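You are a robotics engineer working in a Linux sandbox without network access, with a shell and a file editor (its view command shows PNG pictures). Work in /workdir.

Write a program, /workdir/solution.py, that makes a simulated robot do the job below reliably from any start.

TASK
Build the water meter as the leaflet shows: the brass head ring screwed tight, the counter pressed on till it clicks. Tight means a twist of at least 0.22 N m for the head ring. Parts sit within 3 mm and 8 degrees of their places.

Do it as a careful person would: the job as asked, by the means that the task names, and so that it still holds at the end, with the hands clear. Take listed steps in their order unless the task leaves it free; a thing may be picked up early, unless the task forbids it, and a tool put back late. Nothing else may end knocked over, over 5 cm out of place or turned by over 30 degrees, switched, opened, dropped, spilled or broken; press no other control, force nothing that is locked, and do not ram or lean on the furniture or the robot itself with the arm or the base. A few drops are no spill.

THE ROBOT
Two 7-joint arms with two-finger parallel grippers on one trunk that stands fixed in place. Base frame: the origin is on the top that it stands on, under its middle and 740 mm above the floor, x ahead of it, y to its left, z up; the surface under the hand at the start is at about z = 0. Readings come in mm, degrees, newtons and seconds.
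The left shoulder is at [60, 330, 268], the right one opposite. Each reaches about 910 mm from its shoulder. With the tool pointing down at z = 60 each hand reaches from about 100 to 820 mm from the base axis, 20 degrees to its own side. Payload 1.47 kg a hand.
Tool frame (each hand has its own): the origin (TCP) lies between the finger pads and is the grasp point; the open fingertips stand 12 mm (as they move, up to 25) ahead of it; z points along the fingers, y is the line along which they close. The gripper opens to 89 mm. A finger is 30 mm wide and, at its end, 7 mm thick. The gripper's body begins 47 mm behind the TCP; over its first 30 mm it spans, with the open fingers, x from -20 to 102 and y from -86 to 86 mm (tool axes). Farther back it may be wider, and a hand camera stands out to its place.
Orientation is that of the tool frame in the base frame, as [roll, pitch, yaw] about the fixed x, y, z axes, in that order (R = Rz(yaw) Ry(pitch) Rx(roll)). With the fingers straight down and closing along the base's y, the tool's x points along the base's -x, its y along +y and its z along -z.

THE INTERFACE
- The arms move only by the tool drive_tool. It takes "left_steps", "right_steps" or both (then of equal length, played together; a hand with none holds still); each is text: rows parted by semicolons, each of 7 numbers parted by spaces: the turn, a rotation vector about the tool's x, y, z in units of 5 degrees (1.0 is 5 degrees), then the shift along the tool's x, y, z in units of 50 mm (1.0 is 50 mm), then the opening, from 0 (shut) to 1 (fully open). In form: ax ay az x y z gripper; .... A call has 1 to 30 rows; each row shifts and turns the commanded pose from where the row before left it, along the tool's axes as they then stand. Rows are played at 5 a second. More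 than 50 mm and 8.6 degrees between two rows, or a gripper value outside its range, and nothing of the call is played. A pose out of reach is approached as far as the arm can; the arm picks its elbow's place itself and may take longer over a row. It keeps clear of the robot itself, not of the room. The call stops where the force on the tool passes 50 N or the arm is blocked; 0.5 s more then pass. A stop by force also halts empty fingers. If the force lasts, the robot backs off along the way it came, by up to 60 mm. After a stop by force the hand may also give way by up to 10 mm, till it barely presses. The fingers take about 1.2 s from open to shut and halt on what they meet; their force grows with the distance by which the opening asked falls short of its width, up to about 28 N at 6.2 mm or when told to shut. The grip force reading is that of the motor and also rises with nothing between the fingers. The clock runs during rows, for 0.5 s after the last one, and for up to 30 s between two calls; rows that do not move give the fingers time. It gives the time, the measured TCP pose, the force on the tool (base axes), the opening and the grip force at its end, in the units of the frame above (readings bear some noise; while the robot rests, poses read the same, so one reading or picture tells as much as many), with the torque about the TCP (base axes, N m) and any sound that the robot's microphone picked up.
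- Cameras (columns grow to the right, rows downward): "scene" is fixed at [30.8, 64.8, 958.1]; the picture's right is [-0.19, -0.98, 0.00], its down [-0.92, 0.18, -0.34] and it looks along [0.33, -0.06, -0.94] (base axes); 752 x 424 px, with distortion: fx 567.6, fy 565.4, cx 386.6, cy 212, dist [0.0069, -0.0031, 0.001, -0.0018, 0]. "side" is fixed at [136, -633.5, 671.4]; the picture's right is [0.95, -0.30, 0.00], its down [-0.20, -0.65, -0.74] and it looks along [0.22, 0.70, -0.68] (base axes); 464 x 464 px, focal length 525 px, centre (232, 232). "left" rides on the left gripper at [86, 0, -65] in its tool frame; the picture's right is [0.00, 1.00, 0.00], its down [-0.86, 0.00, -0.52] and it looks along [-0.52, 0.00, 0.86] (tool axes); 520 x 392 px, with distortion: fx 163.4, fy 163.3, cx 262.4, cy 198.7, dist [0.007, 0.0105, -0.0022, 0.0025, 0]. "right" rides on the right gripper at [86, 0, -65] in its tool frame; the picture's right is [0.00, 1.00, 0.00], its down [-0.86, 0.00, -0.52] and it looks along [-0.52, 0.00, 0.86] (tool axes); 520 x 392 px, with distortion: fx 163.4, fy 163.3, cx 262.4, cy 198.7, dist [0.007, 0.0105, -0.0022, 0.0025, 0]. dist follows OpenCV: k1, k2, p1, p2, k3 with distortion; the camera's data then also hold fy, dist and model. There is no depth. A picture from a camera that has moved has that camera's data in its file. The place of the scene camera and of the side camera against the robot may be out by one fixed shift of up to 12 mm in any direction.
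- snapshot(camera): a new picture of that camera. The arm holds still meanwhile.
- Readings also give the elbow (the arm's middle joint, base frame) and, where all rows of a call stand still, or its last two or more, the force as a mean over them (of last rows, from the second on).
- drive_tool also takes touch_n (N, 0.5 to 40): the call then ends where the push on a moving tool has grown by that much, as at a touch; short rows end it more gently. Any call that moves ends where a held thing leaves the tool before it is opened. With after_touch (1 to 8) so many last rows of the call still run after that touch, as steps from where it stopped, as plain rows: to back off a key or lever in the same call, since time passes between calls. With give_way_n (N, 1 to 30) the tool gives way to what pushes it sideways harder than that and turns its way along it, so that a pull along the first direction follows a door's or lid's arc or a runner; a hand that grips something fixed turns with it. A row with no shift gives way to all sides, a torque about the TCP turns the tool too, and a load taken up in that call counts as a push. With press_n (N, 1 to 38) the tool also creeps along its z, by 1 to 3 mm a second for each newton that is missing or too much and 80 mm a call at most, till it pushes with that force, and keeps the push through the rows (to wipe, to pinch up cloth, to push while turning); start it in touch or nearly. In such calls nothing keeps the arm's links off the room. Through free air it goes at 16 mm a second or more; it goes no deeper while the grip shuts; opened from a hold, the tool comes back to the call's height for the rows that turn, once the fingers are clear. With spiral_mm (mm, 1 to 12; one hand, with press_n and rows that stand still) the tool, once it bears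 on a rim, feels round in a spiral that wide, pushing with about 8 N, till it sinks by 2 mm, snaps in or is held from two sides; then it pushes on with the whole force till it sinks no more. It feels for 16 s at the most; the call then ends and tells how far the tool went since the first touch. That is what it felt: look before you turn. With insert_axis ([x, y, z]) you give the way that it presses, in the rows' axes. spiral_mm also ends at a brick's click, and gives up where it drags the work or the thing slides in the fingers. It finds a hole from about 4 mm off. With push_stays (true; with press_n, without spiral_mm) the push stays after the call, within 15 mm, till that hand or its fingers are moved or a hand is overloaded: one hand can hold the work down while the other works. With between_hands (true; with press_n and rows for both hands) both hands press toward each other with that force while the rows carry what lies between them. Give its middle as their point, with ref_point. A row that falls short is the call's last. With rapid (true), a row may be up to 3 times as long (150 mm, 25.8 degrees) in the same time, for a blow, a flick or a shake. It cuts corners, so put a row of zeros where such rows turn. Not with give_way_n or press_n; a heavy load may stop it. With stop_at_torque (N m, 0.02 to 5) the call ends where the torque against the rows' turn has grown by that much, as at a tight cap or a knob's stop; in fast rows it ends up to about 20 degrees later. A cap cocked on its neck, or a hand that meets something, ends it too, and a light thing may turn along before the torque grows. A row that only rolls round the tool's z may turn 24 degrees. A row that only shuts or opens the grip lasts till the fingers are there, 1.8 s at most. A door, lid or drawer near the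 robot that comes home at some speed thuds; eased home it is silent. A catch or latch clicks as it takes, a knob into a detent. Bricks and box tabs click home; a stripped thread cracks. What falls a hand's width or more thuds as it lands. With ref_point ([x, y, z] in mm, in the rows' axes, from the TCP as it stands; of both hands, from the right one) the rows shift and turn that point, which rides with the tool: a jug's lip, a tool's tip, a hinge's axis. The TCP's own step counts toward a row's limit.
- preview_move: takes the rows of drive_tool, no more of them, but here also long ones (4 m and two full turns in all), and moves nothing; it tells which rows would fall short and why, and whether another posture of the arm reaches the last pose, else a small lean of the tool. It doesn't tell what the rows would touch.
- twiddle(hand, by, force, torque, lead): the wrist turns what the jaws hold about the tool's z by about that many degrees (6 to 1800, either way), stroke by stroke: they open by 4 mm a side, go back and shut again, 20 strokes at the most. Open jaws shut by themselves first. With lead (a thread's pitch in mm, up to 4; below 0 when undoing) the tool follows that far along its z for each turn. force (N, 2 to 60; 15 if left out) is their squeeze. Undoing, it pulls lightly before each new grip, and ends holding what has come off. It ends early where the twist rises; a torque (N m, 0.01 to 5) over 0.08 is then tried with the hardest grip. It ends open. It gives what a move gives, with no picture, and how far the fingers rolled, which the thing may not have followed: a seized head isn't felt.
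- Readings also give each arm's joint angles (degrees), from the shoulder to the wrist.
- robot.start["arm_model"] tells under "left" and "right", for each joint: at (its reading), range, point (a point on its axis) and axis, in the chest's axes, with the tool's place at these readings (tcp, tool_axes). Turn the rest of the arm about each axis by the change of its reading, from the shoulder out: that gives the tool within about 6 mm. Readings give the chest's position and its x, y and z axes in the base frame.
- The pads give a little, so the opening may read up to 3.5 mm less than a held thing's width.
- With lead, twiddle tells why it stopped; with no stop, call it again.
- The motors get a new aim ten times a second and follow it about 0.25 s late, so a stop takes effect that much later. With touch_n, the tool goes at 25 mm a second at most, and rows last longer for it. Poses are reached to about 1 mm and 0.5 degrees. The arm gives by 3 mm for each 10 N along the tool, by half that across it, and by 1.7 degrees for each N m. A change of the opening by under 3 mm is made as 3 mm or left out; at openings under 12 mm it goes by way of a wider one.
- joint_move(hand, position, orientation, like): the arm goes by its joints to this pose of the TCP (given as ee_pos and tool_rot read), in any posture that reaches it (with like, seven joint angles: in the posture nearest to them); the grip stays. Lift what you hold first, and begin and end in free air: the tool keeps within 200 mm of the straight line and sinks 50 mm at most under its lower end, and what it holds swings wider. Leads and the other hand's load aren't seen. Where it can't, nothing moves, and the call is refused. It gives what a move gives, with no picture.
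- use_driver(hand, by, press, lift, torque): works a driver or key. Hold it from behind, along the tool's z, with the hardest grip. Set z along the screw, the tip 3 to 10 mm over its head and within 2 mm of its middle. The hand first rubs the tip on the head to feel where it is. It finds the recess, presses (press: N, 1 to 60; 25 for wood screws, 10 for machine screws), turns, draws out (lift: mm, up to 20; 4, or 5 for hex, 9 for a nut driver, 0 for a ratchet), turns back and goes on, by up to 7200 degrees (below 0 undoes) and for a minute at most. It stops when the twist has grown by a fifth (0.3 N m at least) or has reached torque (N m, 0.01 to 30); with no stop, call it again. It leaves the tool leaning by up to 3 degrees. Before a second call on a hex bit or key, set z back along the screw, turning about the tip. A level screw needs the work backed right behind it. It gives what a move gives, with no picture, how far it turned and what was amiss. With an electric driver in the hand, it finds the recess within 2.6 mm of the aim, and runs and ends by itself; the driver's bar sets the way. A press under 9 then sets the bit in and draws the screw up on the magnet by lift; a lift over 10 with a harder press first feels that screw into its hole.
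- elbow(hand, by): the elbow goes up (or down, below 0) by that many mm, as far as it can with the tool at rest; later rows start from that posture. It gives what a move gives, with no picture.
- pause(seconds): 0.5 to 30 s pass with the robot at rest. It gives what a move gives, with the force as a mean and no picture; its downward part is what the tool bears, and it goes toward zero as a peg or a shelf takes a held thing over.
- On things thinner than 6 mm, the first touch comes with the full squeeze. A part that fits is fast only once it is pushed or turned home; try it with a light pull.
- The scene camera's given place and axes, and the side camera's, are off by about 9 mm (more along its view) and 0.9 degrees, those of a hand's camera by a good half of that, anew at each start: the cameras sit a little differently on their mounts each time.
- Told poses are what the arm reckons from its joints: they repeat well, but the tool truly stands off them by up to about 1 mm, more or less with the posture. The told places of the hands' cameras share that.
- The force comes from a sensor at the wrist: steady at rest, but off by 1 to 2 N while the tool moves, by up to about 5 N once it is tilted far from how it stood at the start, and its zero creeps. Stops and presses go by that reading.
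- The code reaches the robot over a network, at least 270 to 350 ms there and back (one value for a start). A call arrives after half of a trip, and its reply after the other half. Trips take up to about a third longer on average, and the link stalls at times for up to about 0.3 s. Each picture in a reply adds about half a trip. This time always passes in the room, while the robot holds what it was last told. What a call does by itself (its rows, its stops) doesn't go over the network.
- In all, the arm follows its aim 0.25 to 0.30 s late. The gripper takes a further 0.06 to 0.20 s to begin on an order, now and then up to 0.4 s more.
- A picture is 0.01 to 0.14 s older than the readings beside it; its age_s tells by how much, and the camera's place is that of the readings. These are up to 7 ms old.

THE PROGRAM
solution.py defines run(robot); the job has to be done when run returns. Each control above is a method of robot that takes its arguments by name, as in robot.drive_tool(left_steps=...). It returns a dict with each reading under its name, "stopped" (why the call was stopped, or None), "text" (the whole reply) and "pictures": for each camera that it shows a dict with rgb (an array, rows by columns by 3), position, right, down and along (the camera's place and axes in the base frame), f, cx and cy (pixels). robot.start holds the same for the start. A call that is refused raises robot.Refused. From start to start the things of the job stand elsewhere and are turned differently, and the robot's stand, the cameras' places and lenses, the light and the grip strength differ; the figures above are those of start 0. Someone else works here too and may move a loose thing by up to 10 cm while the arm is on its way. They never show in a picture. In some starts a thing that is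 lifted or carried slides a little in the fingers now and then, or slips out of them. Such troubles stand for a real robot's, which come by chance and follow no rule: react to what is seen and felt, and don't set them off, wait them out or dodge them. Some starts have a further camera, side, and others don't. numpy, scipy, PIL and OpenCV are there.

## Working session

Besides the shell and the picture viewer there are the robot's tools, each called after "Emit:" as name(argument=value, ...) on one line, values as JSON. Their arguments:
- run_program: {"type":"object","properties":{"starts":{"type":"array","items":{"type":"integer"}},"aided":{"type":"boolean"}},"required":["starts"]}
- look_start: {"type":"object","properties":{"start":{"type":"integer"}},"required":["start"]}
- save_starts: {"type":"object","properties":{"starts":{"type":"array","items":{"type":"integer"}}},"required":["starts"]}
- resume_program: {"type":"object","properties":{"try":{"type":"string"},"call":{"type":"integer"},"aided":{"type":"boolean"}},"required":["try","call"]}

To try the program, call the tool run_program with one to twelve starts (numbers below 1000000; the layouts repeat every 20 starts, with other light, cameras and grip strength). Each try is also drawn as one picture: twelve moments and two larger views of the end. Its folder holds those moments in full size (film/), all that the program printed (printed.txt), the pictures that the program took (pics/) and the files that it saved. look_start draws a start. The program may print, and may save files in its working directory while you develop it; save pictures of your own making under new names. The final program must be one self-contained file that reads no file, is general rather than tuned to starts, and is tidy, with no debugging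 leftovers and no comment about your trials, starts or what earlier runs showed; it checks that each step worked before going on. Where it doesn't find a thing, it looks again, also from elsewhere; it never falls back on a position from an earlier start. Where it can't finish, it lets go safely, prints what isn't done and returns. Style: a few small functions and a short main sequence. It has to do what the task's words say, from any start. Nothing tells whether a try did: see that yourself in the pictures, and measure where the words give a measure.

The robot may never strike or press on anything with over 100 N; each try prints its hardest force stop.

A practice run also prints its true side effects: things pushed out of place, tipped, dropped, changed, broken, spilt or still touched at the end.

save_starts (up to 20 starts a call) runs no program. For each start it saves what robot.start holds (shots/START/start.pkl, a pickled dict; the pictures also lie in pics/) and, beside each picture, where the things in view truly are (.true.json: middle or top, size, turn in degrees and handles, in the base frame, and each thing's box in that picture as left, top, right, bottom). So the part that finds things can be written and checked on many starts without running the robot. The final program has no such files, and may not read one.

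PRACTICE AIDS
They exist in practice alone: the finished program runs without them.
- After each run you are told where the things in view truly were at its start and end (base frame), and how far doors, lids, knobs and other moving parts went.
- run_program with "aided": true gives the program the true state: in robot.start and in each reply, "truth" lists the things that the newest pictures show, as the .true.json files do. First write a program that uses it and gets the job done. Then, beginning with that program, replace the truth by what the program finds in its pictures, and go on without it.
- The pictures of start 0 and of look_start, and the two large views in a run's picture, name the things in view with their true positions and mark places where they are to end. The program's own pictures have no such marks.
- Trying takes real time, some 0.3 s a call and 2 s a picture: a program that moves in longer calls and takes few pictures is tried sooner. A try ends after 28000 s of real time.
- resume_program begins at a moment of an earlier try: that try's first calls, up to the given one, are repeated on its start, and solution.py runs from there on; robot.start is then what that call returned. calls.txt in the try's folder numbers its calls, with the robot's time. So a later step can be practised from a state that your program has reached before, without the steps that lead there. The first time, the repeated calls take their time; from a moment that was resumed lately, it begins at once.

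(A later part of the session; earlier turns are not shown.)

```bash
cd /workdir; tail -n +97 tmp/layouts.txt
```

```text
--- 8
   chamber cover          [424, 144, 18] [36, 36, 26] -119 0 5 
   counter                [301, -395, 17] [43, 43, 24] 92 0 5 
   head ring              [365, -311, 22] [55, 55, 34] 111 0 5 
   impeller               [274, 244, 29] [25, 22, 47] 39 0 5 
   measuring chamber      [357, 264, 26] [31, 31, 41] -149 0 5 
   meter head tray        [297, -299, 6] [240, 210, 11] -79 0 0 
   meter insert tray      [351, 245, 6] [240, 210, 11] -92 0 0 
   sealing ring           [211, -253, 9] [47, 47, 8] -120 0 5 
   strainer basket        [192, 197, 17] [37, 37, 33] 6 0 0 
   water meter body       [363, -23, 22] [170, 110, 44] 136 0 0 
   water meter leaflet    [613, 59, 133] [420, 193, 265] -92 0 0 
--- 9
   chamber cover          [284, 15, 18] [36, 36, 26] -132 0 5 
   counter                [246, -379, 17] [43, 43, 24] -112 0 5 
   head ring              [297, -463, 22] [55, 55, 34] 103 0 5 
   impeller               [173, 37, 29] [25, 22, 47] 81 0 5 
   measuring chamber      [220, 69, 26] [31, 31, 41] 15 0 5 
   meter insert tray      [210, 39, 6] [240, 210, 11] -90 0 0 
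   sealing ring           [56, -421, 4] [47, 47, 8] 45 0 0 
   strainer basket        [81, 108, 17] [37, 37, 33] 79 0 0 
   water meter body       [262, -160, 22] [170, 110, 44] -179 0 0 
   water meter leaflet    [515, -164, 133] [420, 193, 265] -89 0 0 
--- 10
   chamber cover          [430, 51, 18] [36, 36, 26] 33 0 5 
   counter                [310, -351, 17] [43, 43, 24] 67 0 5 
   head ring              [417, -473, 22] [55, 55, 34] -58 0 5 
   impeller               [266, 161, 29] [25, 22, 47] -161 0 5 
   measuring chamber      [345, 196, 26] [31, 31, 41] -2 0 5 
   meter head tray        [346, -391, 6] [240, 210, 11] -84 0 0 
   meter insert tray      [336, 146, 6] [240, 210, 11] -85 0 0 
   sealing ring           [162, -324, 4] [47, 47, 8] 46 0 0 
   strainer basket        [112, 89, 17] [37, 37, 33] -54 0 0 
   water meter body       [279, -126, 22] [170, 110, 44] 33 0 0 
   water meter leaflet    [592, -17, 133] [420, 193, 265] -92 0 0 
--- 11
   chamber cover          [329, 180, 18] [36, 36, 26] -94 0 5 
   counter                [363, -234, 17] [43, 43, 24] -63 0 5 
   head ring              [385, -365, 22] [55, 55, 34] 18 0 5 
   impeller               [204, 234, 29] [25, 22, 47] -10 0 5 
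   measuring chamber      [345, 324, 26] [31, 31, 41] -100 0 5 
   meter head tray        [302, -296, 6] [240, 210, 11] -78 0 0 
   meter insert tray      [293, 238, 6] [240, 210, 11] -94 0 0 
   sealing ring           [240, -321, 9] [47, 47, 8] -76 0 5 
   strainer basket        [250, 194, 22] [37, 37, 33] 69 0 5 
   water meter body       [290, 9, 22] [170, 110, 44] -165 0 0 
   water meter leaflet    [579, 24, 133] [420, 193, 265] -90 0 0 
--- 12
   chamber cover          [412, 52, 18] [36, 36, 26] 50 0 5 
   counter                [343, -462, 17] [43, 43, 24] -13 0 5 
   head ring              [388, -381, 22] [55, 55, 34] -172 0 5 
   impeller               [264, 112, 29] [25, 22, 47] -14 0 5 
   measuring chamber      [301, 28, 26] [31, 31, 41] 113 0 5 
   meter head tray        [320, -410, 6] [240, 210, 11] -90 0 0 
   meter insert tray      [327, 82, 6] [240, 210, 11] -100 0 0 
   sealing ring           [145, -434, 4] [47, 47, 8] -143 0 0 
   strainer basket        [271, 190, 22] [37, 37, 33] 39 0 5 
   water meter body       [293, -172, 22] [170, 110, 44] -113 0 0 
   water meter leaflet    [624, -251, 133] [420, 193, 265] -90 0 0 
--- 13
   chamber cover          [318, 132, 18] [36, 36, 26] -139 0 5 
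   counter                [307, -323, 17] [43, 43, 24] -86 0 5 
   head ring              [372, -279, 22] [55, 55, 34] 84 0 5 
   impeller               [168, 189, 29] [25, 22, 47] -26 0 5 
   measuring chamber      [239, 303, 26] [31, 31, 41] 99 0 5 
   meter head tray        [314, -280, 6] [240, 210, 11] -86 0 0 
   meter insert tray      [259, 217, 6] [240, 210, 11] -93 0 0 
   sealing ring           [93, -230, 4] [47, 47, 8] 150 0 0 
   strainer basket        [218, 203, 22] [37, 37, 33] 90 0 5 
   water meter body       [288, -10, 22] [170, 110, 44] -172 0 0 
   water meter leaflet    [551, -18, 133] [420, 193, 265] -91 0 0 
--- 14
   chamber cover          [272, 141, 18] [36, 36, 26] -115 0 5 
   counter                [314, -463, 17] [43, 43, 24] -61 0 5 
   head ring              [298, -381, 22] [55, 55, 34] 166 0 5 
   impeller               [230, 210, 29] [25, 22, 47] -90 0 5 
   measuring chamber      [265, 44, 26] [31, 31, 41] -172 0 5 
   meter insert tray      [296, 128, 6] [240, 210, 11] -96 0 0 
   sealing ring           [184, -364, 9] [47, 47, 8] -118 0 5 
   strainer basket        [49, 81, 17] [37, 37, 33] 10 0 0 
   water meter body       [283, -121, 22] [170, 110, 44] 146 0 0 
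   water meter leaflet    [565, -145, 133] [420, 193, 265] -89 0 0 
--- 15
   chamber cover          [317, 131, 18] [36, 36, 26] 51 0 5 
   counter                [314, -230, 17] [43, 43, 24] -70 0 5 
   head ring              [393, -229, 22] [55, 55, 34] 79 0 5 
   impeller               [282, 239, 29] [25, 22, 47] 80 0 5 
   measuring chamber      [315, 324, 26] [31, 31, 41] -21 0 5 
   meter head tray        [320, -260, 6] [240, 210, 11] -90 0 0 
   meter insert tray      [334, 235, 6] [240, 210, 11] -85 0 0 
   sealing ring           [144, -231, 4] [47, 47, 8] 143 0 0 
   strainer basket        [103, 179, 17] [37, 37, 33] 121 0 0 
   water meter body       [342, -33, 22] [170, 110, 44] -29 0 0 
   water meter leaflet    [580, -30, 133] [420, 193, 265] -92 0 0 
--- 16
   chamber cover          [376, 144, 18] [36, 36, 26] -83 0 5 
   counter                [348, -384, 17] [43, 43, 24] 50 0 5 
   head ring              [286, -220, 22] [55, 55, 34] 92 0 5 
   impeller               [221, 234, 29] [25, 22, 47] -159 0 5 
   measuring chamber      [362, 243, 26] [31, 31, 41] -165 0 5 
   meter head tray        [262, -314, 6] [240, 210, 11] -81 0 0 
   meter insert tray      [296, 185, 6] [240, 210, 11] -79 0 0 
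   sealing ring           [199, -326, 9] [47, 47, 8] -55 0 5 
   strainer basket        [121, 173, 17] [37, 37, 33] -99 0 0 
   water meter body       [228, -64, 22] [170, 110, 44] -80 0 0 
   water meter leaflet    [567, -123, 133] [420, 193, 265] -93 0 0 
--- 17
   chamber cover          [440, 277, 15] [36, 36, 26] -16 12 -2 
   counter                [291, -291, 17] [43, 43, 24] -105 0 5 
   head ring              [370, -233, 22] [55, 55, 34] 10 0 5 
   impeller               [106, 216, 24] [25, 22, 47] -96 0 0 
   measuring chamber      [312, 249, 26] [31, 31, 41] 87 0 5 
   meter head tray        [312, -254, 6] [240, 210, 11] -105 0 0 
   meter insert tray      [320, 220, 6] [240, 210, 11] -90 0 0 
   sealing ring           [280, -188, 9] [47, 47, 8] -105 0 5 
   strainer basket        [251, 149, 22] [37, 37, 33] -122 0 5 
   water meter body       [368, 8, 22] [170, 110, 44] -177 0 0 
   water meter leaflet    [606, -62, 133] [420, 193, 265] -97 0 0 
--- 18
   chamber cover          [385, 39, 13] [36, 36, 26] -164 0 0 
   counter                [301, -353, 17] [43, 43, 24] -107 0 5 
   head ring              [302, -278, 22] [55, 55, 34] -82 0 5 
   impeller               [222, 172, 29] [25, 22, 47] 20 0 5 
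   measuring chamber      [314, 240, 26] [31, 31, 41] 178 0 5 
   meter head tray        [266, -334, 6] [240, 210, 11] -82 0 0 
   meter insert tray      [294, 197, 6] [240, 210, 11] -95 0 0 
   sealing ring           [211, -286, 9] [47, 47, 8] -82 0 5 
   strainer basket        [94, 116, 17] [37, 37, 33] -28 0 0 
   water meter body       [193, -70, 22] [170, 110, 44] 115 0 0 
   water meter leaflet    [540, -15, 133] [420, 193, 265] -88 0 0 
--- 19
   chamber cover          [285, 139, 18] [36, 36, 26] 84 0 5 
   counter                [337, -367, 17] [43, 43, 24] -86 0 5 
   head ring              [284, -301, 22] [55, 55, 34] -85 0 5 
   impeller               [178, 231, 29] [25, 22, 47] 24 0 5 
   measuring chamber      [359, 215, 21] [31, 31, 41] -7 0 0 
   meter head tray        [311, -281, 6] [240, 210, 11] -81 0 0 
   meter insert tray      [236, 217, 6] [240, 210, 11] -94 0 0 
   sealing ring           [76, -188, 4] [47, 47, 8] 31 0 0 
   strainer basket        [164, 310, 22] [37, 37, 33] 145 0 5 
   water meter body       [326, -20, 22] [170, 110, 44] 147 0 0 
   water meter leaflet    [570, -123, 133] [420, 193, 265] -88 0 0 
```

Emit:
look_start(start=3)

```text
clock: 0.0
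left_ee_pos: [456.3, 75.9, 276.1]
left_tool_rot: [180.0, 0.0, 180.0]
left_ft_force: [0.0, 0.0, 0.0]
left_ft_torque: [0.0, 0.0, 0.0]
left_width: 88.9
left_gripper_force: 0.1
left_joint angles: [26.8, -1.3, 5.8, 110.5, 0.1, 70.8, -147.5]
left_elbow: [98.0, 304.8, 562.0]
right_ee_pos: [269.8, -671.0, 286.4]
right_tool_rot: [180.0, 0.0, 180.0]
right_ft_force: [0.0, 0.0, 0.0]
right_ft_torque: [0.0, 0.0, 0.0]
right_width: 88.9
right_gripper_force: 0.0
right_joint angles: [-83.2, -16.3, 21.9, 122.9, 6.4, 72.4, 116.0]
right_elbow: [74.9, -292.0, 562.9]
chest position: [0.0, 0.0, 268.0]
chest axes: [[1.0, 0.0, 0.0], [0.0, 1.0, 0.0], [0.0, 0.0, 1.0]]
pictures: runs/002_start3/pics/000_scene.png, runs/002_start3/pics/000_right.png, runs/002_start3/pics/000_left.png, runs/002_start3/pics/000_side.png
```

```bash
cd /workdir; cat > lib0.py <<'EOF'
import numpy as np, cv2, pickle
from scipy.spatial.transform import Rotation as Rot

def down(yaw=0.0, lean=0.0):
    """fingers down, camera toward the robot at yaw 0; lean swings the fingers forward"""
    return Rot.from_euler('z', yaw, degrees=True).as_matrix() @ Rot.from_euler('y', -lean, degrees=True).as_matrix() @ np.diag([-1.0, 1.0, -1.0])

class Arm:
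    def __init__(s, robot, side):
        s.robot, s.side = robot, side
        s.take(robot.start)
        s.grip = min(1.0, s.r[side + '_width'] / 88.7)
    def take(s, r):
        s.r = r
        s.p = np.array(r[s.side + '_ee_pos'], float)
        s.R = Rot.from_euler('xyz', r[s.side + '_tool_rot'], degrees=True).as_matrix()
        s.F = np.array(r[s.side + '_ft_force']); s.T = np.array(r[s.side + '_ft_torque'])
        s.w = r[s.side + '_width']; s.q = r[s.side + '_joint angles']
        return r
    def rows(s, p, R, step=40.0, grip=None, turn=8.0):
        p = np.array(p, float)
        rv = Rot.from_matrix(s.R.T @ R).as_rotvec(degrees=True)
        n = int(max(1, np.ceil(np.linalg.norm(p - s.p) / step), np.ceil(np.linalg.norm(rv) / turn)))
        out, C = [], s.R
        for i in range(n):
            out.append([*(rv / n / 5), *(C.T @ (p - s.p) / n / 50), s.grip if grip is None else grip])
            C = C @ Rot.from_rotvec(rv / n, degrees=True).as_matrix()
        return out
    def play(s, rows, **k):
        for i in range(0, len(rows), 30):
            txt = '; '.join(' '.join(f'{v:.5f}' for v in r) for r in rows[i:i + 30])
            s.take(s.robot.drive_tool(**{s.side + '_steps': txt}, **k))
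            if s.r['stopped']: break
        s.grip = rows[-1][6]
        return s.r
    def go(s, p, R=None, step=40.0, grip=None, **k):
        return s.play(s.rows(p, s.R if R is None else R, step, grip), **k)
    def hold(s, n=1, grip=None, **k):
        return s.play([[0] * 6 + [s.grip if grip is None else grip]] * n, **k)
    def snap(s, cam=None):
        r = s.robot.snapshot(camera=cam or s.side)
        return r['pictures'][cam or s.side], r
    def say(s, tag):
        print(tag, 'p', s.p.round(1), 'F', s.F, 'T', s.T, 'w', s.w, 'q', s.q, 'stop', s.r['stopped'], 't', s.r['clock'])
EOF
cat lib0.py > solution.py; cat >> solution.py <<'EOF'

def run(robot):
    L, Rr = Arm(robot, 'left'), Arm(robot, 'right')
    r = L.go([300, 450, 300], down(0)); print(r['text']); print(r.keys(), r['pictures'].keys())
    Rr.take(r)
    Rr.go([300, -450, 300], down(0))
    L.snap('scene'); L.snap('side')
    # leaflet close-ups
    n = np.array([-0.81, 0, 0.59]); up = np.array([0.59, 0, 0.81])
    c = np.array([607, 82, 133.])
    R = down(0, 5)
    for u in (110, 35, -40):
        for y in (150, 50, -50, -150):
            cam = c + up * u + np.array([0, y, 0]) + n * 125
            A = L
            A.go(cam - R @ np.array([86, 0, -65]), R)
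            A.say('leaf'); p, r = A.snap()
    print(r['text'])
EOF
```

```text
(no output)
```

View /workdir/runs/002_start3/pics/000_scene.png

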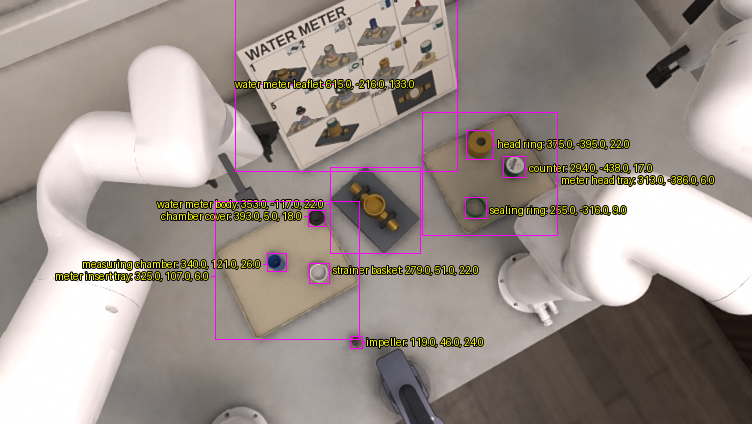

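```bash
cd /workdir; cat lib0.py > solution.py; cat >> solution.py <<'EOF'

def run(robot):
    L, Rr = Arm(robot, 'left'), Arm(robot, 'right')
    r = L.go([300, 300, 300], down(0)); print(r['text']); print(r.keys(), r['pictures'].keys())
    Rr.take(r)
    Rr.go([300, -450, 300], down(0))
    L.snap('scene'); L.snap('side')
    n = np.array([-0.81, 0.0, 0.59]); up = np.array([0.59, 0, 0.81])
    c = np.array([607, 82, 133.])
    R = down(3, 45)
    for u, ys in ((75, (150, 50, -50, -150)), (-5, (-150, -50, 50, 150)), (-75, (100, -100))):
        for y in ys:
            cam = c + up * u + np.array([-0.052*y, y, 0]) + n * 120
            A = L
            A.go(cam - R @ np.array([86, 0, -65]), R)
            A.say('leaf'); p, r = A.snap()
    print(r['text'])
EOF
```

```text
(no output)
```

Emit:
run_program(starts=[0], aided=true)

```text
start 0: the program ran to its end; ended at 29 s after 24 calls; force stops 0; side effects: none; picture: runs/003_start0/film.png
truly, at the start (base frame, mm): water meter body middle [340.0, -20.0, 22.0], turned -6.0 degrees; strainer basket middle [168.0, 192.0, 17.0], turned -122.0 degrees; measuring chamber middle [401.0, 205.0, 26.0], turned 39.0 degrees; impeller middle [259.0, 354.0, 24.0], turned 165.0 degrees; chamber cover middle [359.0, 323.0, 18.0], turned 143.0 degrees; sealing ring middle [150.0, -196.0, 4.0], turned -16.0 degrees; head ring middle [335.0, -249.0, 22.0], turned -118.0 degrees; counter middle [327.0, -329.0, 17.0], turned 171.0 degrees; meter insert tray middle [320.0, 220.0, 6.0], turned -90.0 degrees; water meter leaflet middle [607.0, 82.0, 133.0], turned -87.0 degrees; meter head tray middle [362.0, -283.0, 6.0], turned -97.0 degrees
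truly, at the end (base frame, mm): water meter body middle [340.0, -20.0, 22.0], turned -6.0 degrees; strainer basket middle [168.0, 192.0, 17.0], turned -122.0 degrees; measuring chamber middle [401.0, 205.0, 26.0], turned 39.0 degrees; impeller middle [259.0, 354.0, 24.0], turned 165.0 degrees; chamber cover middle [359.0, 323.0, 18.0], turned 143.0 degrees; sealing ring middle [150.0, -196.0, 4.0], turned -16.0 degrees; head ring middle [335.0, -249.0, 22.0], turned -118.0 degrees; counter middle [327.0, -329.0, 17.0], turned 171.0 degrees; water meter leaflet middle [613.0, 82.0, 133.0], turned -88.0 degrees; meter head tray middle [362.0, -283.0, 6.0], turned -97.0 degrees; meter insert tray middle [320.0, 220.0, 6.0], turned -90.0 degrees
rce: [0.0, -0.1, 0.1]
left_ft_torque: [0.01, -0.01, 0.0]
left_width: 88.7
left_gripper_force: 0.0
left_joint angles: [57.2, -59.2, -29.9, 141.8, -25.3, 93.2, -140.7]
left_elbow: [-42.0, 536.0, 457.1]
right_ee_pos: [381.4, -87.3, 328.5]
right_tool_rot: [-180.0, 0.0, -179.9]
right_ft_force: [-0.1, -0.1, 0.0]
right_ft_torque: [0.01, -0.01, 0.0]
right_width: 88.7
right_gripper_force: 0.1
right_joint angles: [45.6, -15.0, -7.4, 115.9, -1.9, 79.0, -141.3]
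right_elbow: [47.1, -353.0, 565.2]
left joints allow a turn about the tool's z of: [100.0, -360.0]
chest position: [0.2, -0.0, 267.8]
chest axes: [[1.0, 0.0001, 0.0], [-0.0001, 1.0, 0.0], [0.0, 0.0, 1.0]]
dict_keys(['stopped', 'text', 'clock', 'left_ee_pos', 'left_tool_rot', 'left_ft_force', 'left_ft_torque', 'left_width', 'left_gripper_force', 'left_joint angles', 'left_elbow', 'right_ee_pos', 'right_tool_rot', 'right_ft_force', 'right_ft_torque', 'right_width', 'right_gripper_force', 'right_joint angles', 'right_elbow', "left joints allow a turn about the tool's z of", 'chest position', 'chest axes', 'truth', 'pictures']) dict_keys([])
leaf p [652.3 237.2 280.4] F [-1.1  0.4  1.8] T [-0.09  0.   -0.05] w 88.7 q [76.7, 3.6, -69.3, 126.0, -29.1, 10.0, -141.7] stop None t 9.0
leaf p [658.6 137.4 277.9] F [-0.1  0.3  0.5] T [-0.01  0.04 -0.02] w 88.7 q [77.1, 13.6, -60.8, 118.8, -23.6, 13.3, -134.4] stop None t 10.9
leaf p [664.3  38.1 279.6] F [0.6 0.4 0.3] T [-0.07  0.07 -0.03] w 88.7 q [76.1, 23.9, -52.7, 106.0, -15.1, 21.4, -132.3] stop None t 12.9
leaf p [668.  -62.4 279.5] F [ 0.   0.  -0.2] T [-0.01 -0.01  0.  ] w 88.7 q [73.9, 35.6, -46.5, 88.5, -9.1, 30.6, -129.5] stop None t 15.6
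leaf p [621.2 -63.2 214.5] F [0.2 0.1 0.2] T [-0.02  0.05 -0.01] w 88.7 q [84.5, 36.2, -52.8, 102.6, -11.8, 21.3, -121.1] stop None t 18.1
leaf p [615.7  37.2 214.4] F [0.4 0.  0.2] T [0.   0.05 0.  ] w 88.7 q [88.8, 26.2, -62.5, 119.4, -20.7, 11.6, -120.9] stop None t 20.2
leaf p [610.5 137.5 213.8] F [0.1 0.  0. ] T [0.01 0.02 0.02] w 88.7 q [93.3, 18.5, -75.8, 131.7, -25.1, 2.8, -127.8] stop None t 22.3
leaf p [605.4 236.6 214.5] F [-0.1 -0.4  0. ] T [ 0.05 -0.02  0.04] w 88.7 q [96.4, 11.6, -91.0, 139.2, -33.7, -4.4, -132.3] stop None t 24.3
leaf p [566.8 188.7 157.4] F [ 0.1 -0.1  0.2] T [-0.01  0.02  0.02] w 88.7 q [96.7, 25.2, -83.7, 145.7, -28.6, -13.3, -122.8] stop None t 26.2
leaf p [577.9 -12.8 159.6] F [ 0.3 -0.3  0. ] T [0.03 0.04 0.03] w 88.7 q [94.1, 34.9, -60.9, 120.3, -17.3, 9.6, -113.4] stop None t 28.8
taken
```

```bash
cd /workdir; ls runs/003_start0 runs/003_start0/pics; cat runs/003_start0/calls.txt | cut -c1-200 | head -30; python3 -c "
import cv2,glob,numpy as np
fs=sorted(glob.glob('runs/003_start0/pics/*left.png'))
print(fs)
ims=[cv2.imread(f) for f in fs][-10:]
ims+= [np.zeros_like(ims[0])]*2
ims=[cv2.rotate(i,cv2.ROTATE_180) for i in ims]
cv2.imwrite('tmp/a.png',np.vstack([np.hstack(ims[j:j+4]) for j in (0,4,8)]))
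"
```

```text
runs/003_start0:
calls.txt
film
film.png
pics
printed.txt
solution.py

runs/003_start0/pics:
000_left.json
000_left.png
000_right.json
000_right.png
000_scene.json
000_scene.png
000_side.json
000_side.png
004_scene.json
004_scene.png
005_side.json
005_side.png
007_left.json
007_left.png
010_left.json
010_left.png
012_left.json
012_left.png
014_left.json
014_left.png
017_left.json
017_left.png
019_left.json
019_left.png
021_left.json
021_left.png
024_left.json
024_left.png
026_left.json
026_left.png
028_left.json
028_left.png
1 1.7 s drive_tool
2 5.3 s drive_tool
3 5.7 s snapshot
4 6.1 s snapshot
5 9.0 s drive_tool
6 9.3 s snapshot
7 10.9 s drive_tool
8 11.2 s snapshot
9 12.9 s drive_tool
10 13.2 s snapshot
11 15.6 s drive_tool
12 15.9 s snapshot
13 18.1 s drive_tool
14 18.4 s snapshot
15 20.2 s drive_tool
16 20.6 s snapshot
17 22.3 s drive_tool
18 22.6 s snapshot
19 24.3 s drive_tool
20 24.6 s snapshot
21 26.2 s drive_tool
22 26.5 s snapshot
23 28.8 s drive_tool
24 29.1 s snapshot
['runs/003_start0/pics/000_left.png', 'runs/003_start0/pics/007_left.png', 'runs/003_start0/pics/010_left.png', 'runs/003_start0/pics/012_left.png', 'runs/003_start0/pics/014_left.png', 'runs/003_start0/pics/017_left.png', 'runs/003_start0/pics/019_left.png', 'runs/003_start0/pics/021_left.png', 'runs/003_start0/pics/024_left.png', 'runs/003_start0/pics/026_left.png', 'runs/003_start0/pics/028_left.png']
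```

View /workdir/tmp/a.png

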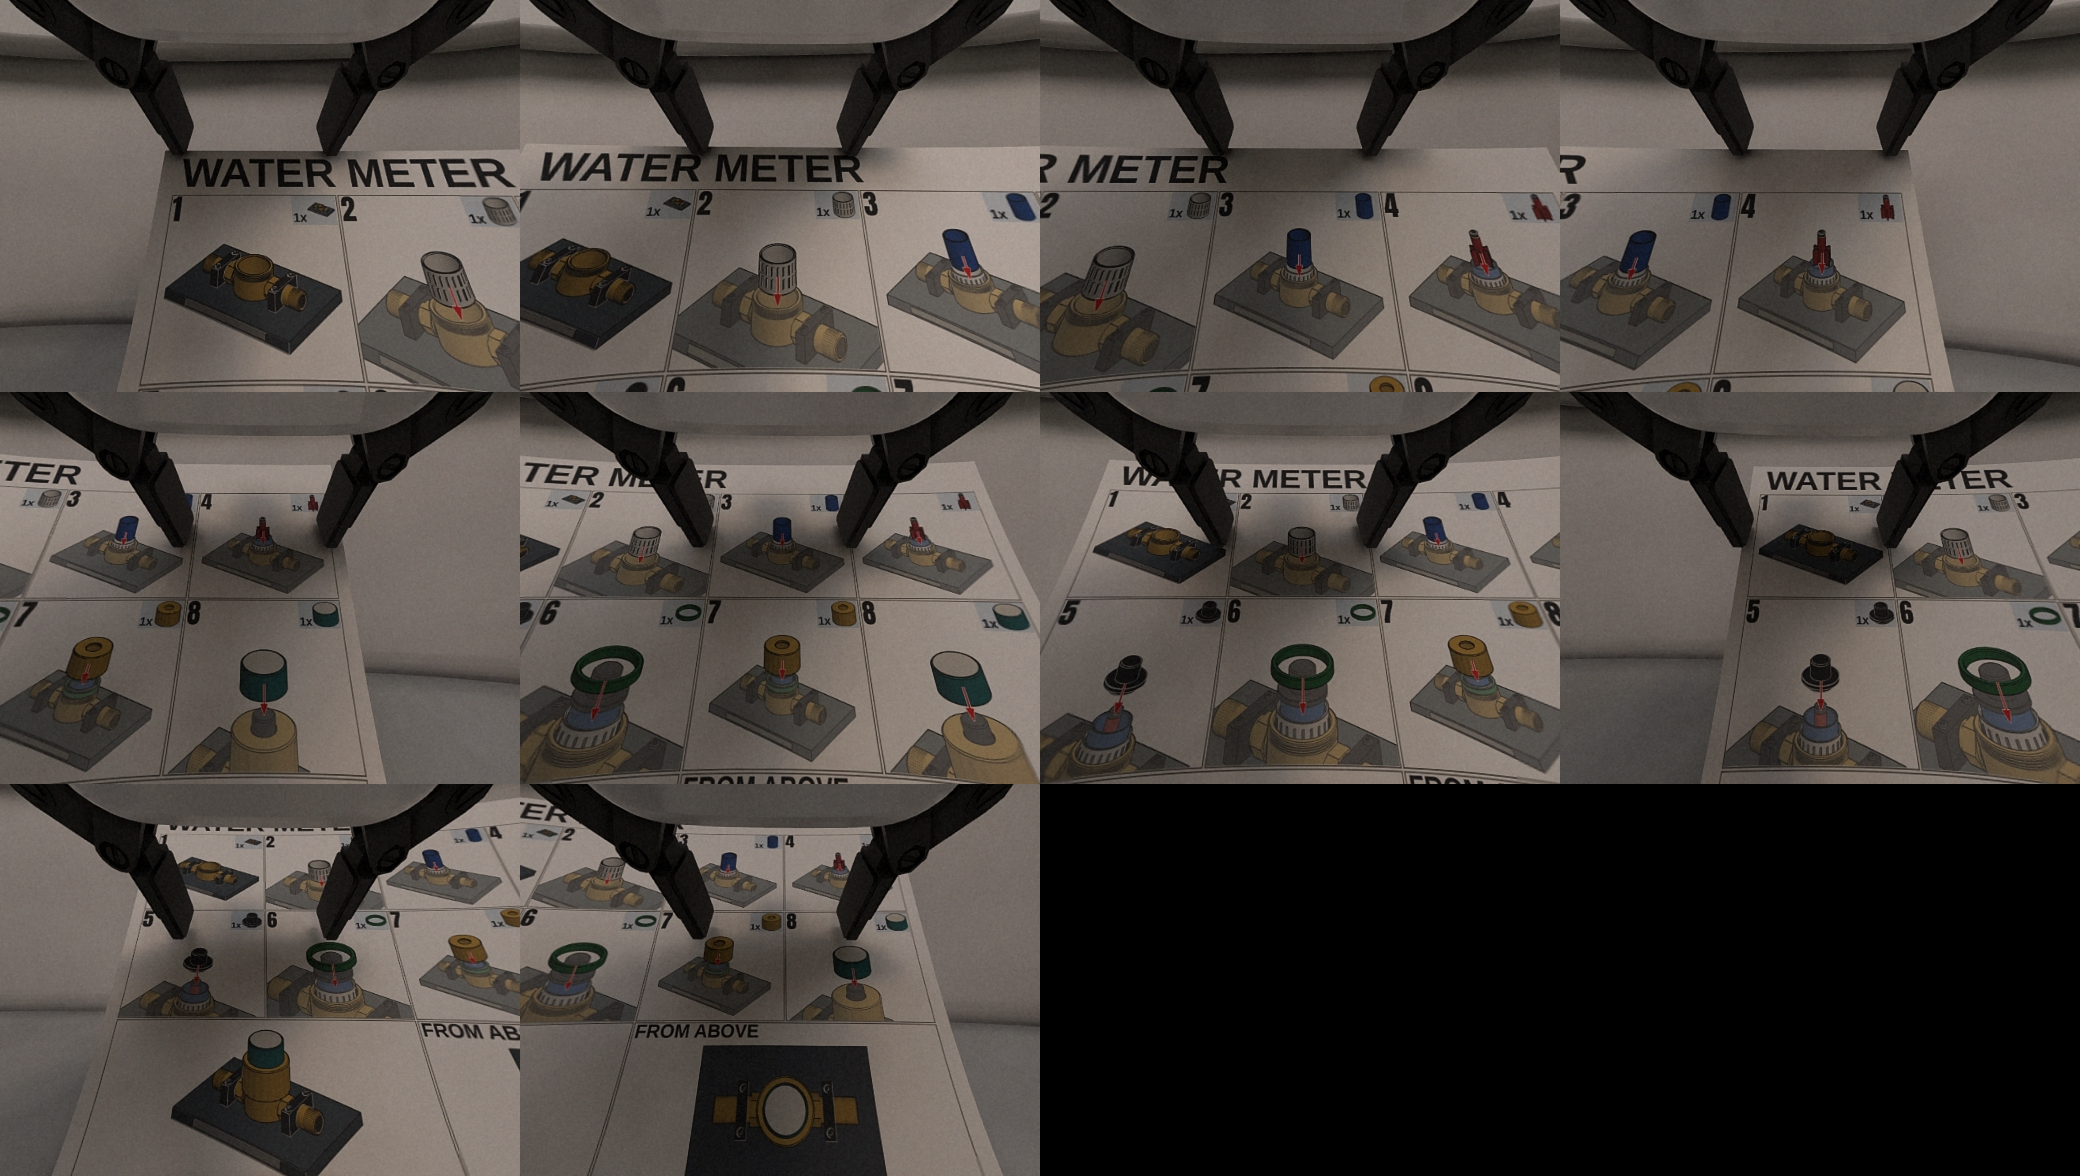

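```bash
cd /workdir; python3 -c "
import cv2,glob,numpy as np
def crop(n,x0,y0,w=170,h=190):
    i=cv2.rotate(cv2.imread(f'runs/003_start0/pics/{n:03d}_left.png'),cv2.ROTATE_180)
    i=i[y0:y0+h,x0:x0+w]
    i=(255*(i/255.)**0.65).astype(np.uint8)
    return cv2.resize(i,None,fx=2.8,fy=2.8,interpolation=cv2.INTER_CUBIC)
c=[crop(7,170,190),crop(10,175,190),crop(12,175,190),crop(14,175,190),crop(24,175,200),crop(21,175,200),crop(19,175,200),crop(17,175,200)]
cv2.imwrite('tmp/a.png',np.vstack([np.hstack(c[:4]),np.hstack(c[4:])]))
"
cat lib0.py > solution.py; cat >> solution.py <<'EOF'

def run(robot):
    L, Rr = Arm(robot, 'left'), Arm(robot, 'right')
    T = {t['name']: np.array(t['centre']) for t in robot.start['truth']}
    print(robot.start['truth'][:2])
    L.go([300, 300, 300], down(0))
    Rr.go([300, -450, 300], down(0))
    for A, names in ((L, ['strainer basket', 'measuring chamber', 'impeller', 'chamber cover']), (Rr, ['sealing ring', 'head ring', 'counter', 'water meter body'])):
        for n in names:
            c = T[n]
            A.go([c[0], c[1], 150], down(0))
            for dx, z in ((0, 70), (70, 70)):
                A.go([c[0] + dx, c[1], z], down(0)); A.say(n); A.snap()
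            A.go([c[0], c[1], 150], down(0))
        A.go([300, 400 if A is L else -400, 250], down(0))
EOF
```

```text
(no output)
```

View /workdir/tmp/a.png

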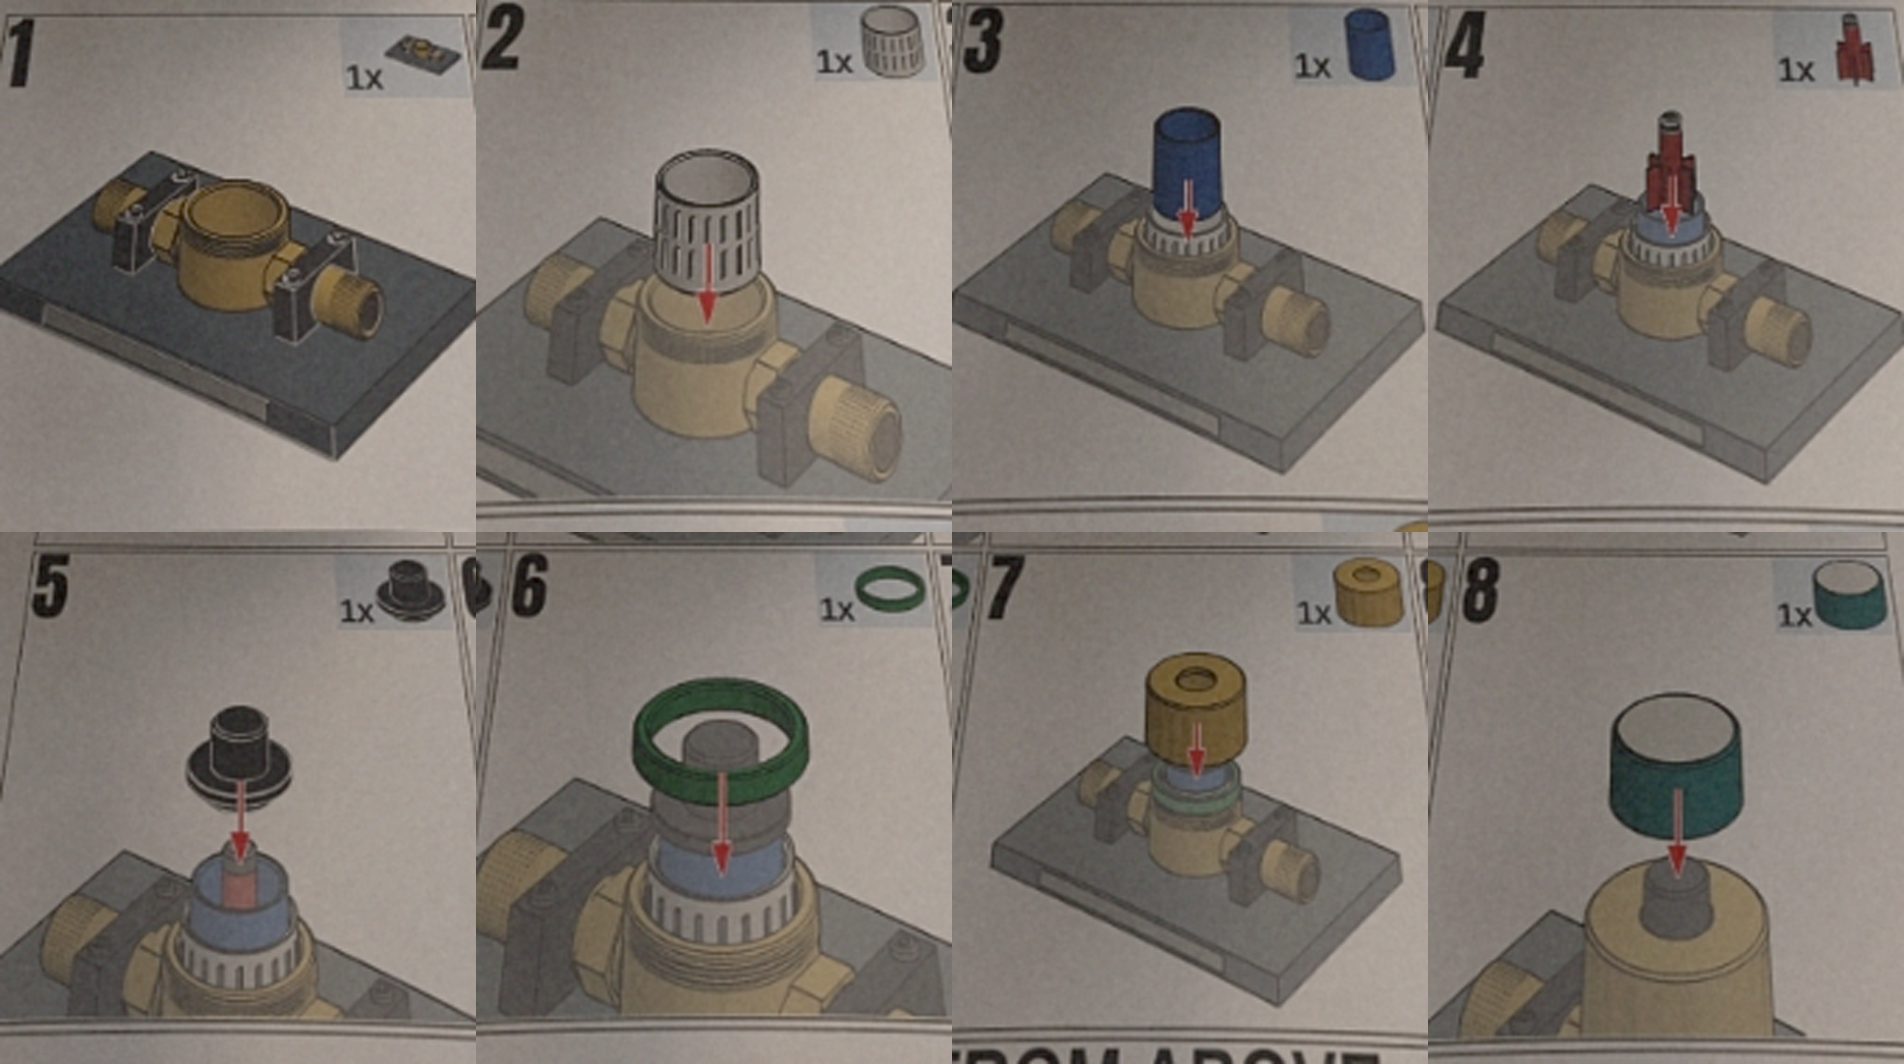

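Emit:
run_program(starts=[0], aided=true)

```text
start 0: the program ran to its end; ended at 68 s after 52 calls; force stops 0; side effects: none; picture: runs/004_start0/film.png
truly, at the start (base frame, mm): water meter body middle [340.0, -20.0, 22.0], turned -6.0 degrees; strainer basket middle [168.0, 192.0, 17.0], turned -122.0 degrees; measuring chamber middle [401.0, 205.0, 26.0], turned 39.0 degrees; impeller middle [259.0, 354.0, 24.0], turned 165.0 degrees; chamber cover middle [359.0, 323.0, 18.0], turned 143.0 degrees; sealing ring middle [150.0, -196.0, 4.0], turned -16.0 degrees; head ring middle [335.0, -249.0, 22.0], turned -118.0 degrees; counter middle [327.0, -329.0, 17.0], turned 171.0 degrees; meter insert tray middle [320.0, 220.0, 6.0], turned -90.0 degrees; water meter leaflet middle [607.0, 82.0, 133.0], turned -87.0 degrees; meter head tray middle [362.0, -283.0, 6.0], turned -97.0 degrees
truly, at the end (base frame, mm): water meter body middle [340.0, -20.0, 22.0], turned -6.0 degrees; strainer basket middle [168.0, 192.0, 17.0], turned -122.0 degrees; measuring chamber middle [401.0, 205.0, 26.0], turned 39.0 degrees; impeller middle [259.0, 354.0, 24.0], turned 165.0 degrees; chamber cover middle [359.0, 323.0, 18.0], turned 143.0 degrees; sealing ring middle [150.0, -196.0, 4.0], turned -16.0 degrees; head ring middle [335.0, -249.0, 22.0], turned -118.0 degrees; counter middle [327.0, -329.0, 17.0], turned 171.0 degrees; meter head tray middle [362.0, -283.0, 6.0], turned -97.0 degrees; meter insert tray middle [320.0, 220.0, 6.0], turned -90.0 degrees
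.0, 17.0], 'size': [37.0, 37.0, 33.0], 'yaw': -122.0, 'tilt': 0, 'foot_top_z': [0.0, 33.0]}]
strainer basket p [168.2 191.8  70.3] F [ 0.  -0.2  0.2] T [ 0.   -0.01  0.  ] w 88.7 q [88.4, -76.0, -59.5, 181.0, -59.4, 75.3, -91.1] stop None t 9.1
strainer basket p [238.1 192.4  70.7] F [-0.4 -0.1  0.2] T [ 0.03 -0.02 -0.01] w 88.7 q [92.3, -68.2, -68.8, 170.9, -65.9, 71.7, -96.5] stop None t 11.0
measuring chamber p [400.3 204.9  69.6] F [ 0.2  0.2 -0.1] T [-0.03  0.03  0.02] w 88.7 q [108.1, -66.6, -85.4, 143.8, -71.9, 74.0, -110.1] stop None t 16.4
measuring chamber p [470.8 204.9  70.7] F [-0.3  0.2  0.1] T [-0.03 -0.06  0.  ] w 88.7 q [116.8, -66.8, -90.3, 130.3, -71.8, 75.0, -115.3] stop None t 18.2
impeller p [258.  353.8  70.1] F [-0.1 -0.2  0.2] T [ 0.02 -0.02  0.01] w 88.7 q [49.9, -94.1, -73.7, 173.8, -74.0, 96.2, -136.0] stop None t 23.6
impeller p [329.6 354.2  69.8] F [0. 0. 0.] T [0.   0.   0.01] w 88.7 q [68.4, -88.3, -78.3, 160.4, -78.2, 92.4, -130.7] stop None t 25.4
chamber cover p [358.5 322.7  70.3] F [-0.2  0.3  0.1] T [-0.04 -0.04  0.02] w 88.7 q [79.1, -80.6, -79.7, 155.5, -76.7, 85.8, -125.0] stop None t 30.1
chamber cover p [429.6 322.5  69.2] F [ 0.  -0.1 -0.1] T [ 0.   -0.01  0.  ] w 88.7 q [91.5, -79.0, -83.9, 141.8, -78.0, 84.8, -127.1] stop None t 31.9
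sealing ring p [ 227.6 -328.7  227.5] F [ 0.  -0.1  0. ] T [0.02 0.01 0.  ] w 88.7 q [37.7, -76.5, -23.2, 161.8, -22.6, 93.3, -149.4] stop None t 39.4
sealing ring p [ 227.6 -328.7  227.5] F [ 0.   0.  -0.1] T [0.   0.01 0.  ] w 88.7 q [37.7, -76.5, -23.2, 161.8, -22.6, 93.3, -149.4] stop None t 40.9
head ring p [ 335.8 -248.7   70.3] F [ 0.4 -0.1 -0.1] T [0.01 0.04 0.  ] w 88.7 q [54.6, -23.0, -43.6, 164.0, -27.1, 36.0, -144.0] stop None t 45.4
head ring p [ 404.8 -248.6   70.4] F [-0.1 -0.3 -0.2] T [ 0.04 -0.01  0.01] w 88.7 q [65.4, -7.5, -53.6, 151.9, -10.8, 33.1, -159.0] stop None t 47.2
counter p [ 326.9 -329.1   70.5] F [ 0.  -0.1  0. ] T [0.02 0.01 0.  ] w 88.7 q [45.1, -32.7, -53.3, 166.3, -40.0, 42.4, -151.4] stop None t 52.2
counter p [ 397.6 -328.5   70.4] F [-0.2 -0.2  0.1] T [ 0.03 -0.06  0.  ] w 88.7 q [62.7, -16.5, -65.8, 154.1, -26.2, 35.9, -160.5] stop None t 53.9
water meter body p [340.1 -18.6  69.3] F [-0.1  0.2  0. ] T [-0.02 -0.02  0.  ] w 88.7 q [74.3, 7.1, -26.1, 138.8, 5.6, 35.2, -136.5] stop None t 61.4
water meter body p [410.  -20.2  69.9] F [-0.1  0.  -0.1] T [ 0.   -0.03  0.  ] w 88.7 q [70.5, 15.7, -29.1, 128.4, 11.8, 38.4, -146.8] stop None t 63.3
```

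```bash
cd /workdir; ls runs/004_start0/pics | grep png | tr '\n' ' '; python3 -c "
import cv2,glob,numpy as np
fs=sorted(glob.glob('runs/004_start0/pics/*.png'))[4:]
ims=[cv2.imread(f) for f in fs]
out=[]
for k,i in enumerate(ims):
    i=(255*(i/255.)**0.65).astype(np.uint8)
    c=i[130:280,185:335] if k%2==0 else i[50:200,185:335]
    out.append(cv2.resize(c,None,fx=2.6,fy=2.6,interpolation=cv2.INTER_CUBIC))
cv2.imwrite('tmp/a.png',np.vstack([np.hstack(out[j:j+4]) for j in (0,4,8,12)]))
"
```

```text
000_left.png 000_right.png 000_scene.png 000_side.png 006_left.png 009_left.png 014_left.png 016_left.png 021_left.png 023_left.png 028_left.png 030_left.png 037_right.png 039_right.png 044_right.png 046_right.png 051_right.png 053_right.png 059_right.png 061_right.png 
```

View /workdir/tmp/a.png

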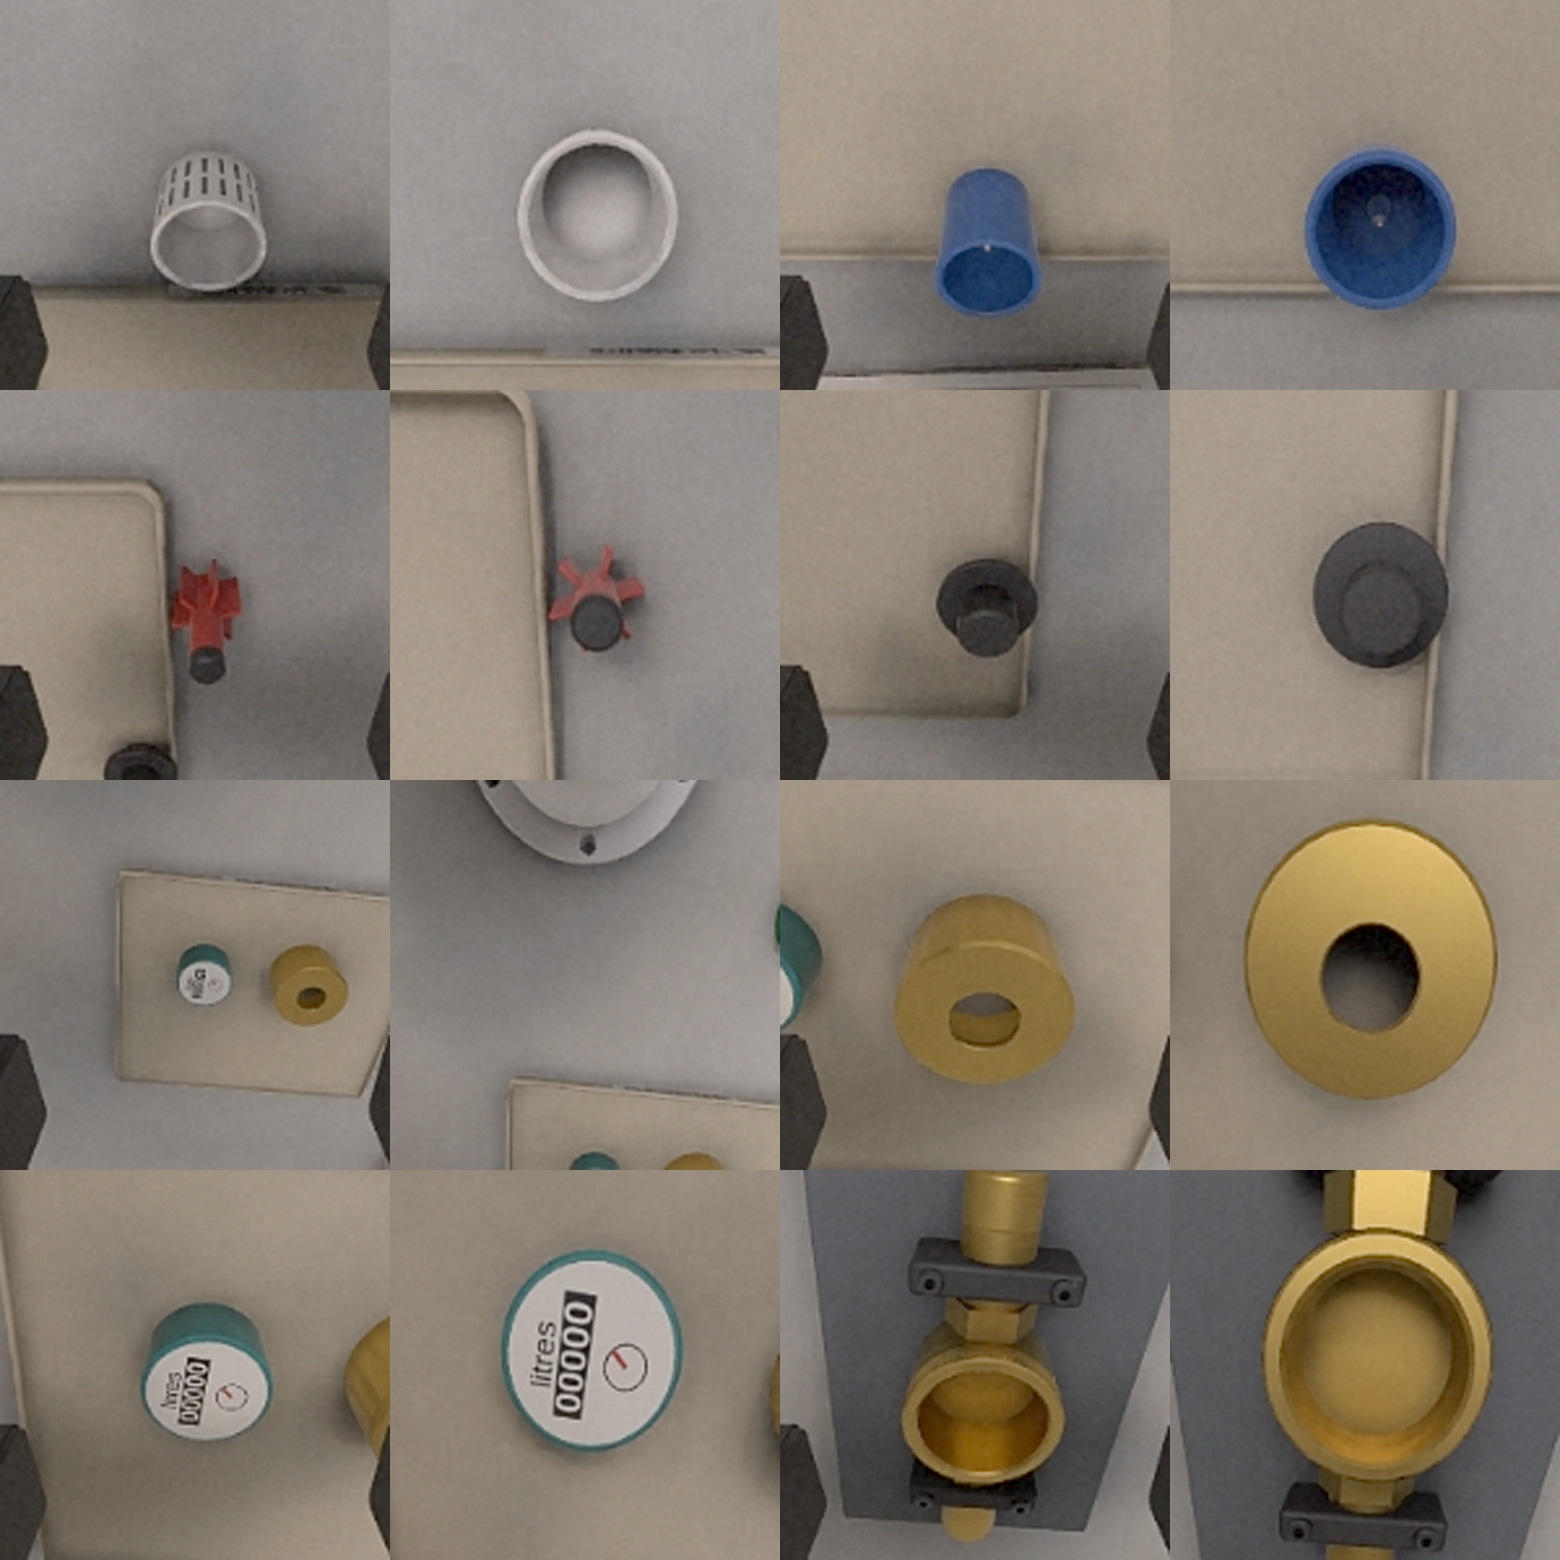

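```bash
cd /workdir; cat lib0.py > solution.py; cat >> solution.py <<'EOF'

def prev(A, pts):
    p0, R0 = A.p, A.R
    rows = []
    for p, R in pts:
        rows += A.rows(p, R, step=4000, turn=400)
        A.p, A.R = np.array(p, float), R
    A.p, A.R = p0, R0
    txt = '; '.join(' '.join(f'{v:.4f}' for v in r) for r in rows)
    try:
        r = A.robot.preview_move(**{A.side + '_steps': txt})
        return r
    except A.robot.Refused as e:
        return {'text': 'REFUSED ' + str(e)}

def run(robot):
    L, Rr = Arm(robot, 'left'), Arm(robot, 'right')
    L.go([350, 330, 300], down(0))
    Rr.go([350, -330, 300], down(0))
    r = prev(L, [([300, 200, 150], down(0)), ([300, 200, 20], down(0))]); print(r)
    for A, p in ((Rr, [150, -196]), (Rr, [36, -222]), (L, [36, -222]), (L, [62, 460]), (Rr, [56, -421]), (L, [-20, 202])):
        for yaw in (0, 90, -90, 180):
            r = prev(A, [([*p, 150], down(yaw)), ([*p, 20], down(yaw))])
            print(A.side, p, yaw, r['text'])
    L.go([350, 130, 200], down(180, 40)); L.say('x'); L.snap()
    L.snap('side'); L.snap('scene')
EOF
```

```text
(no output)
```

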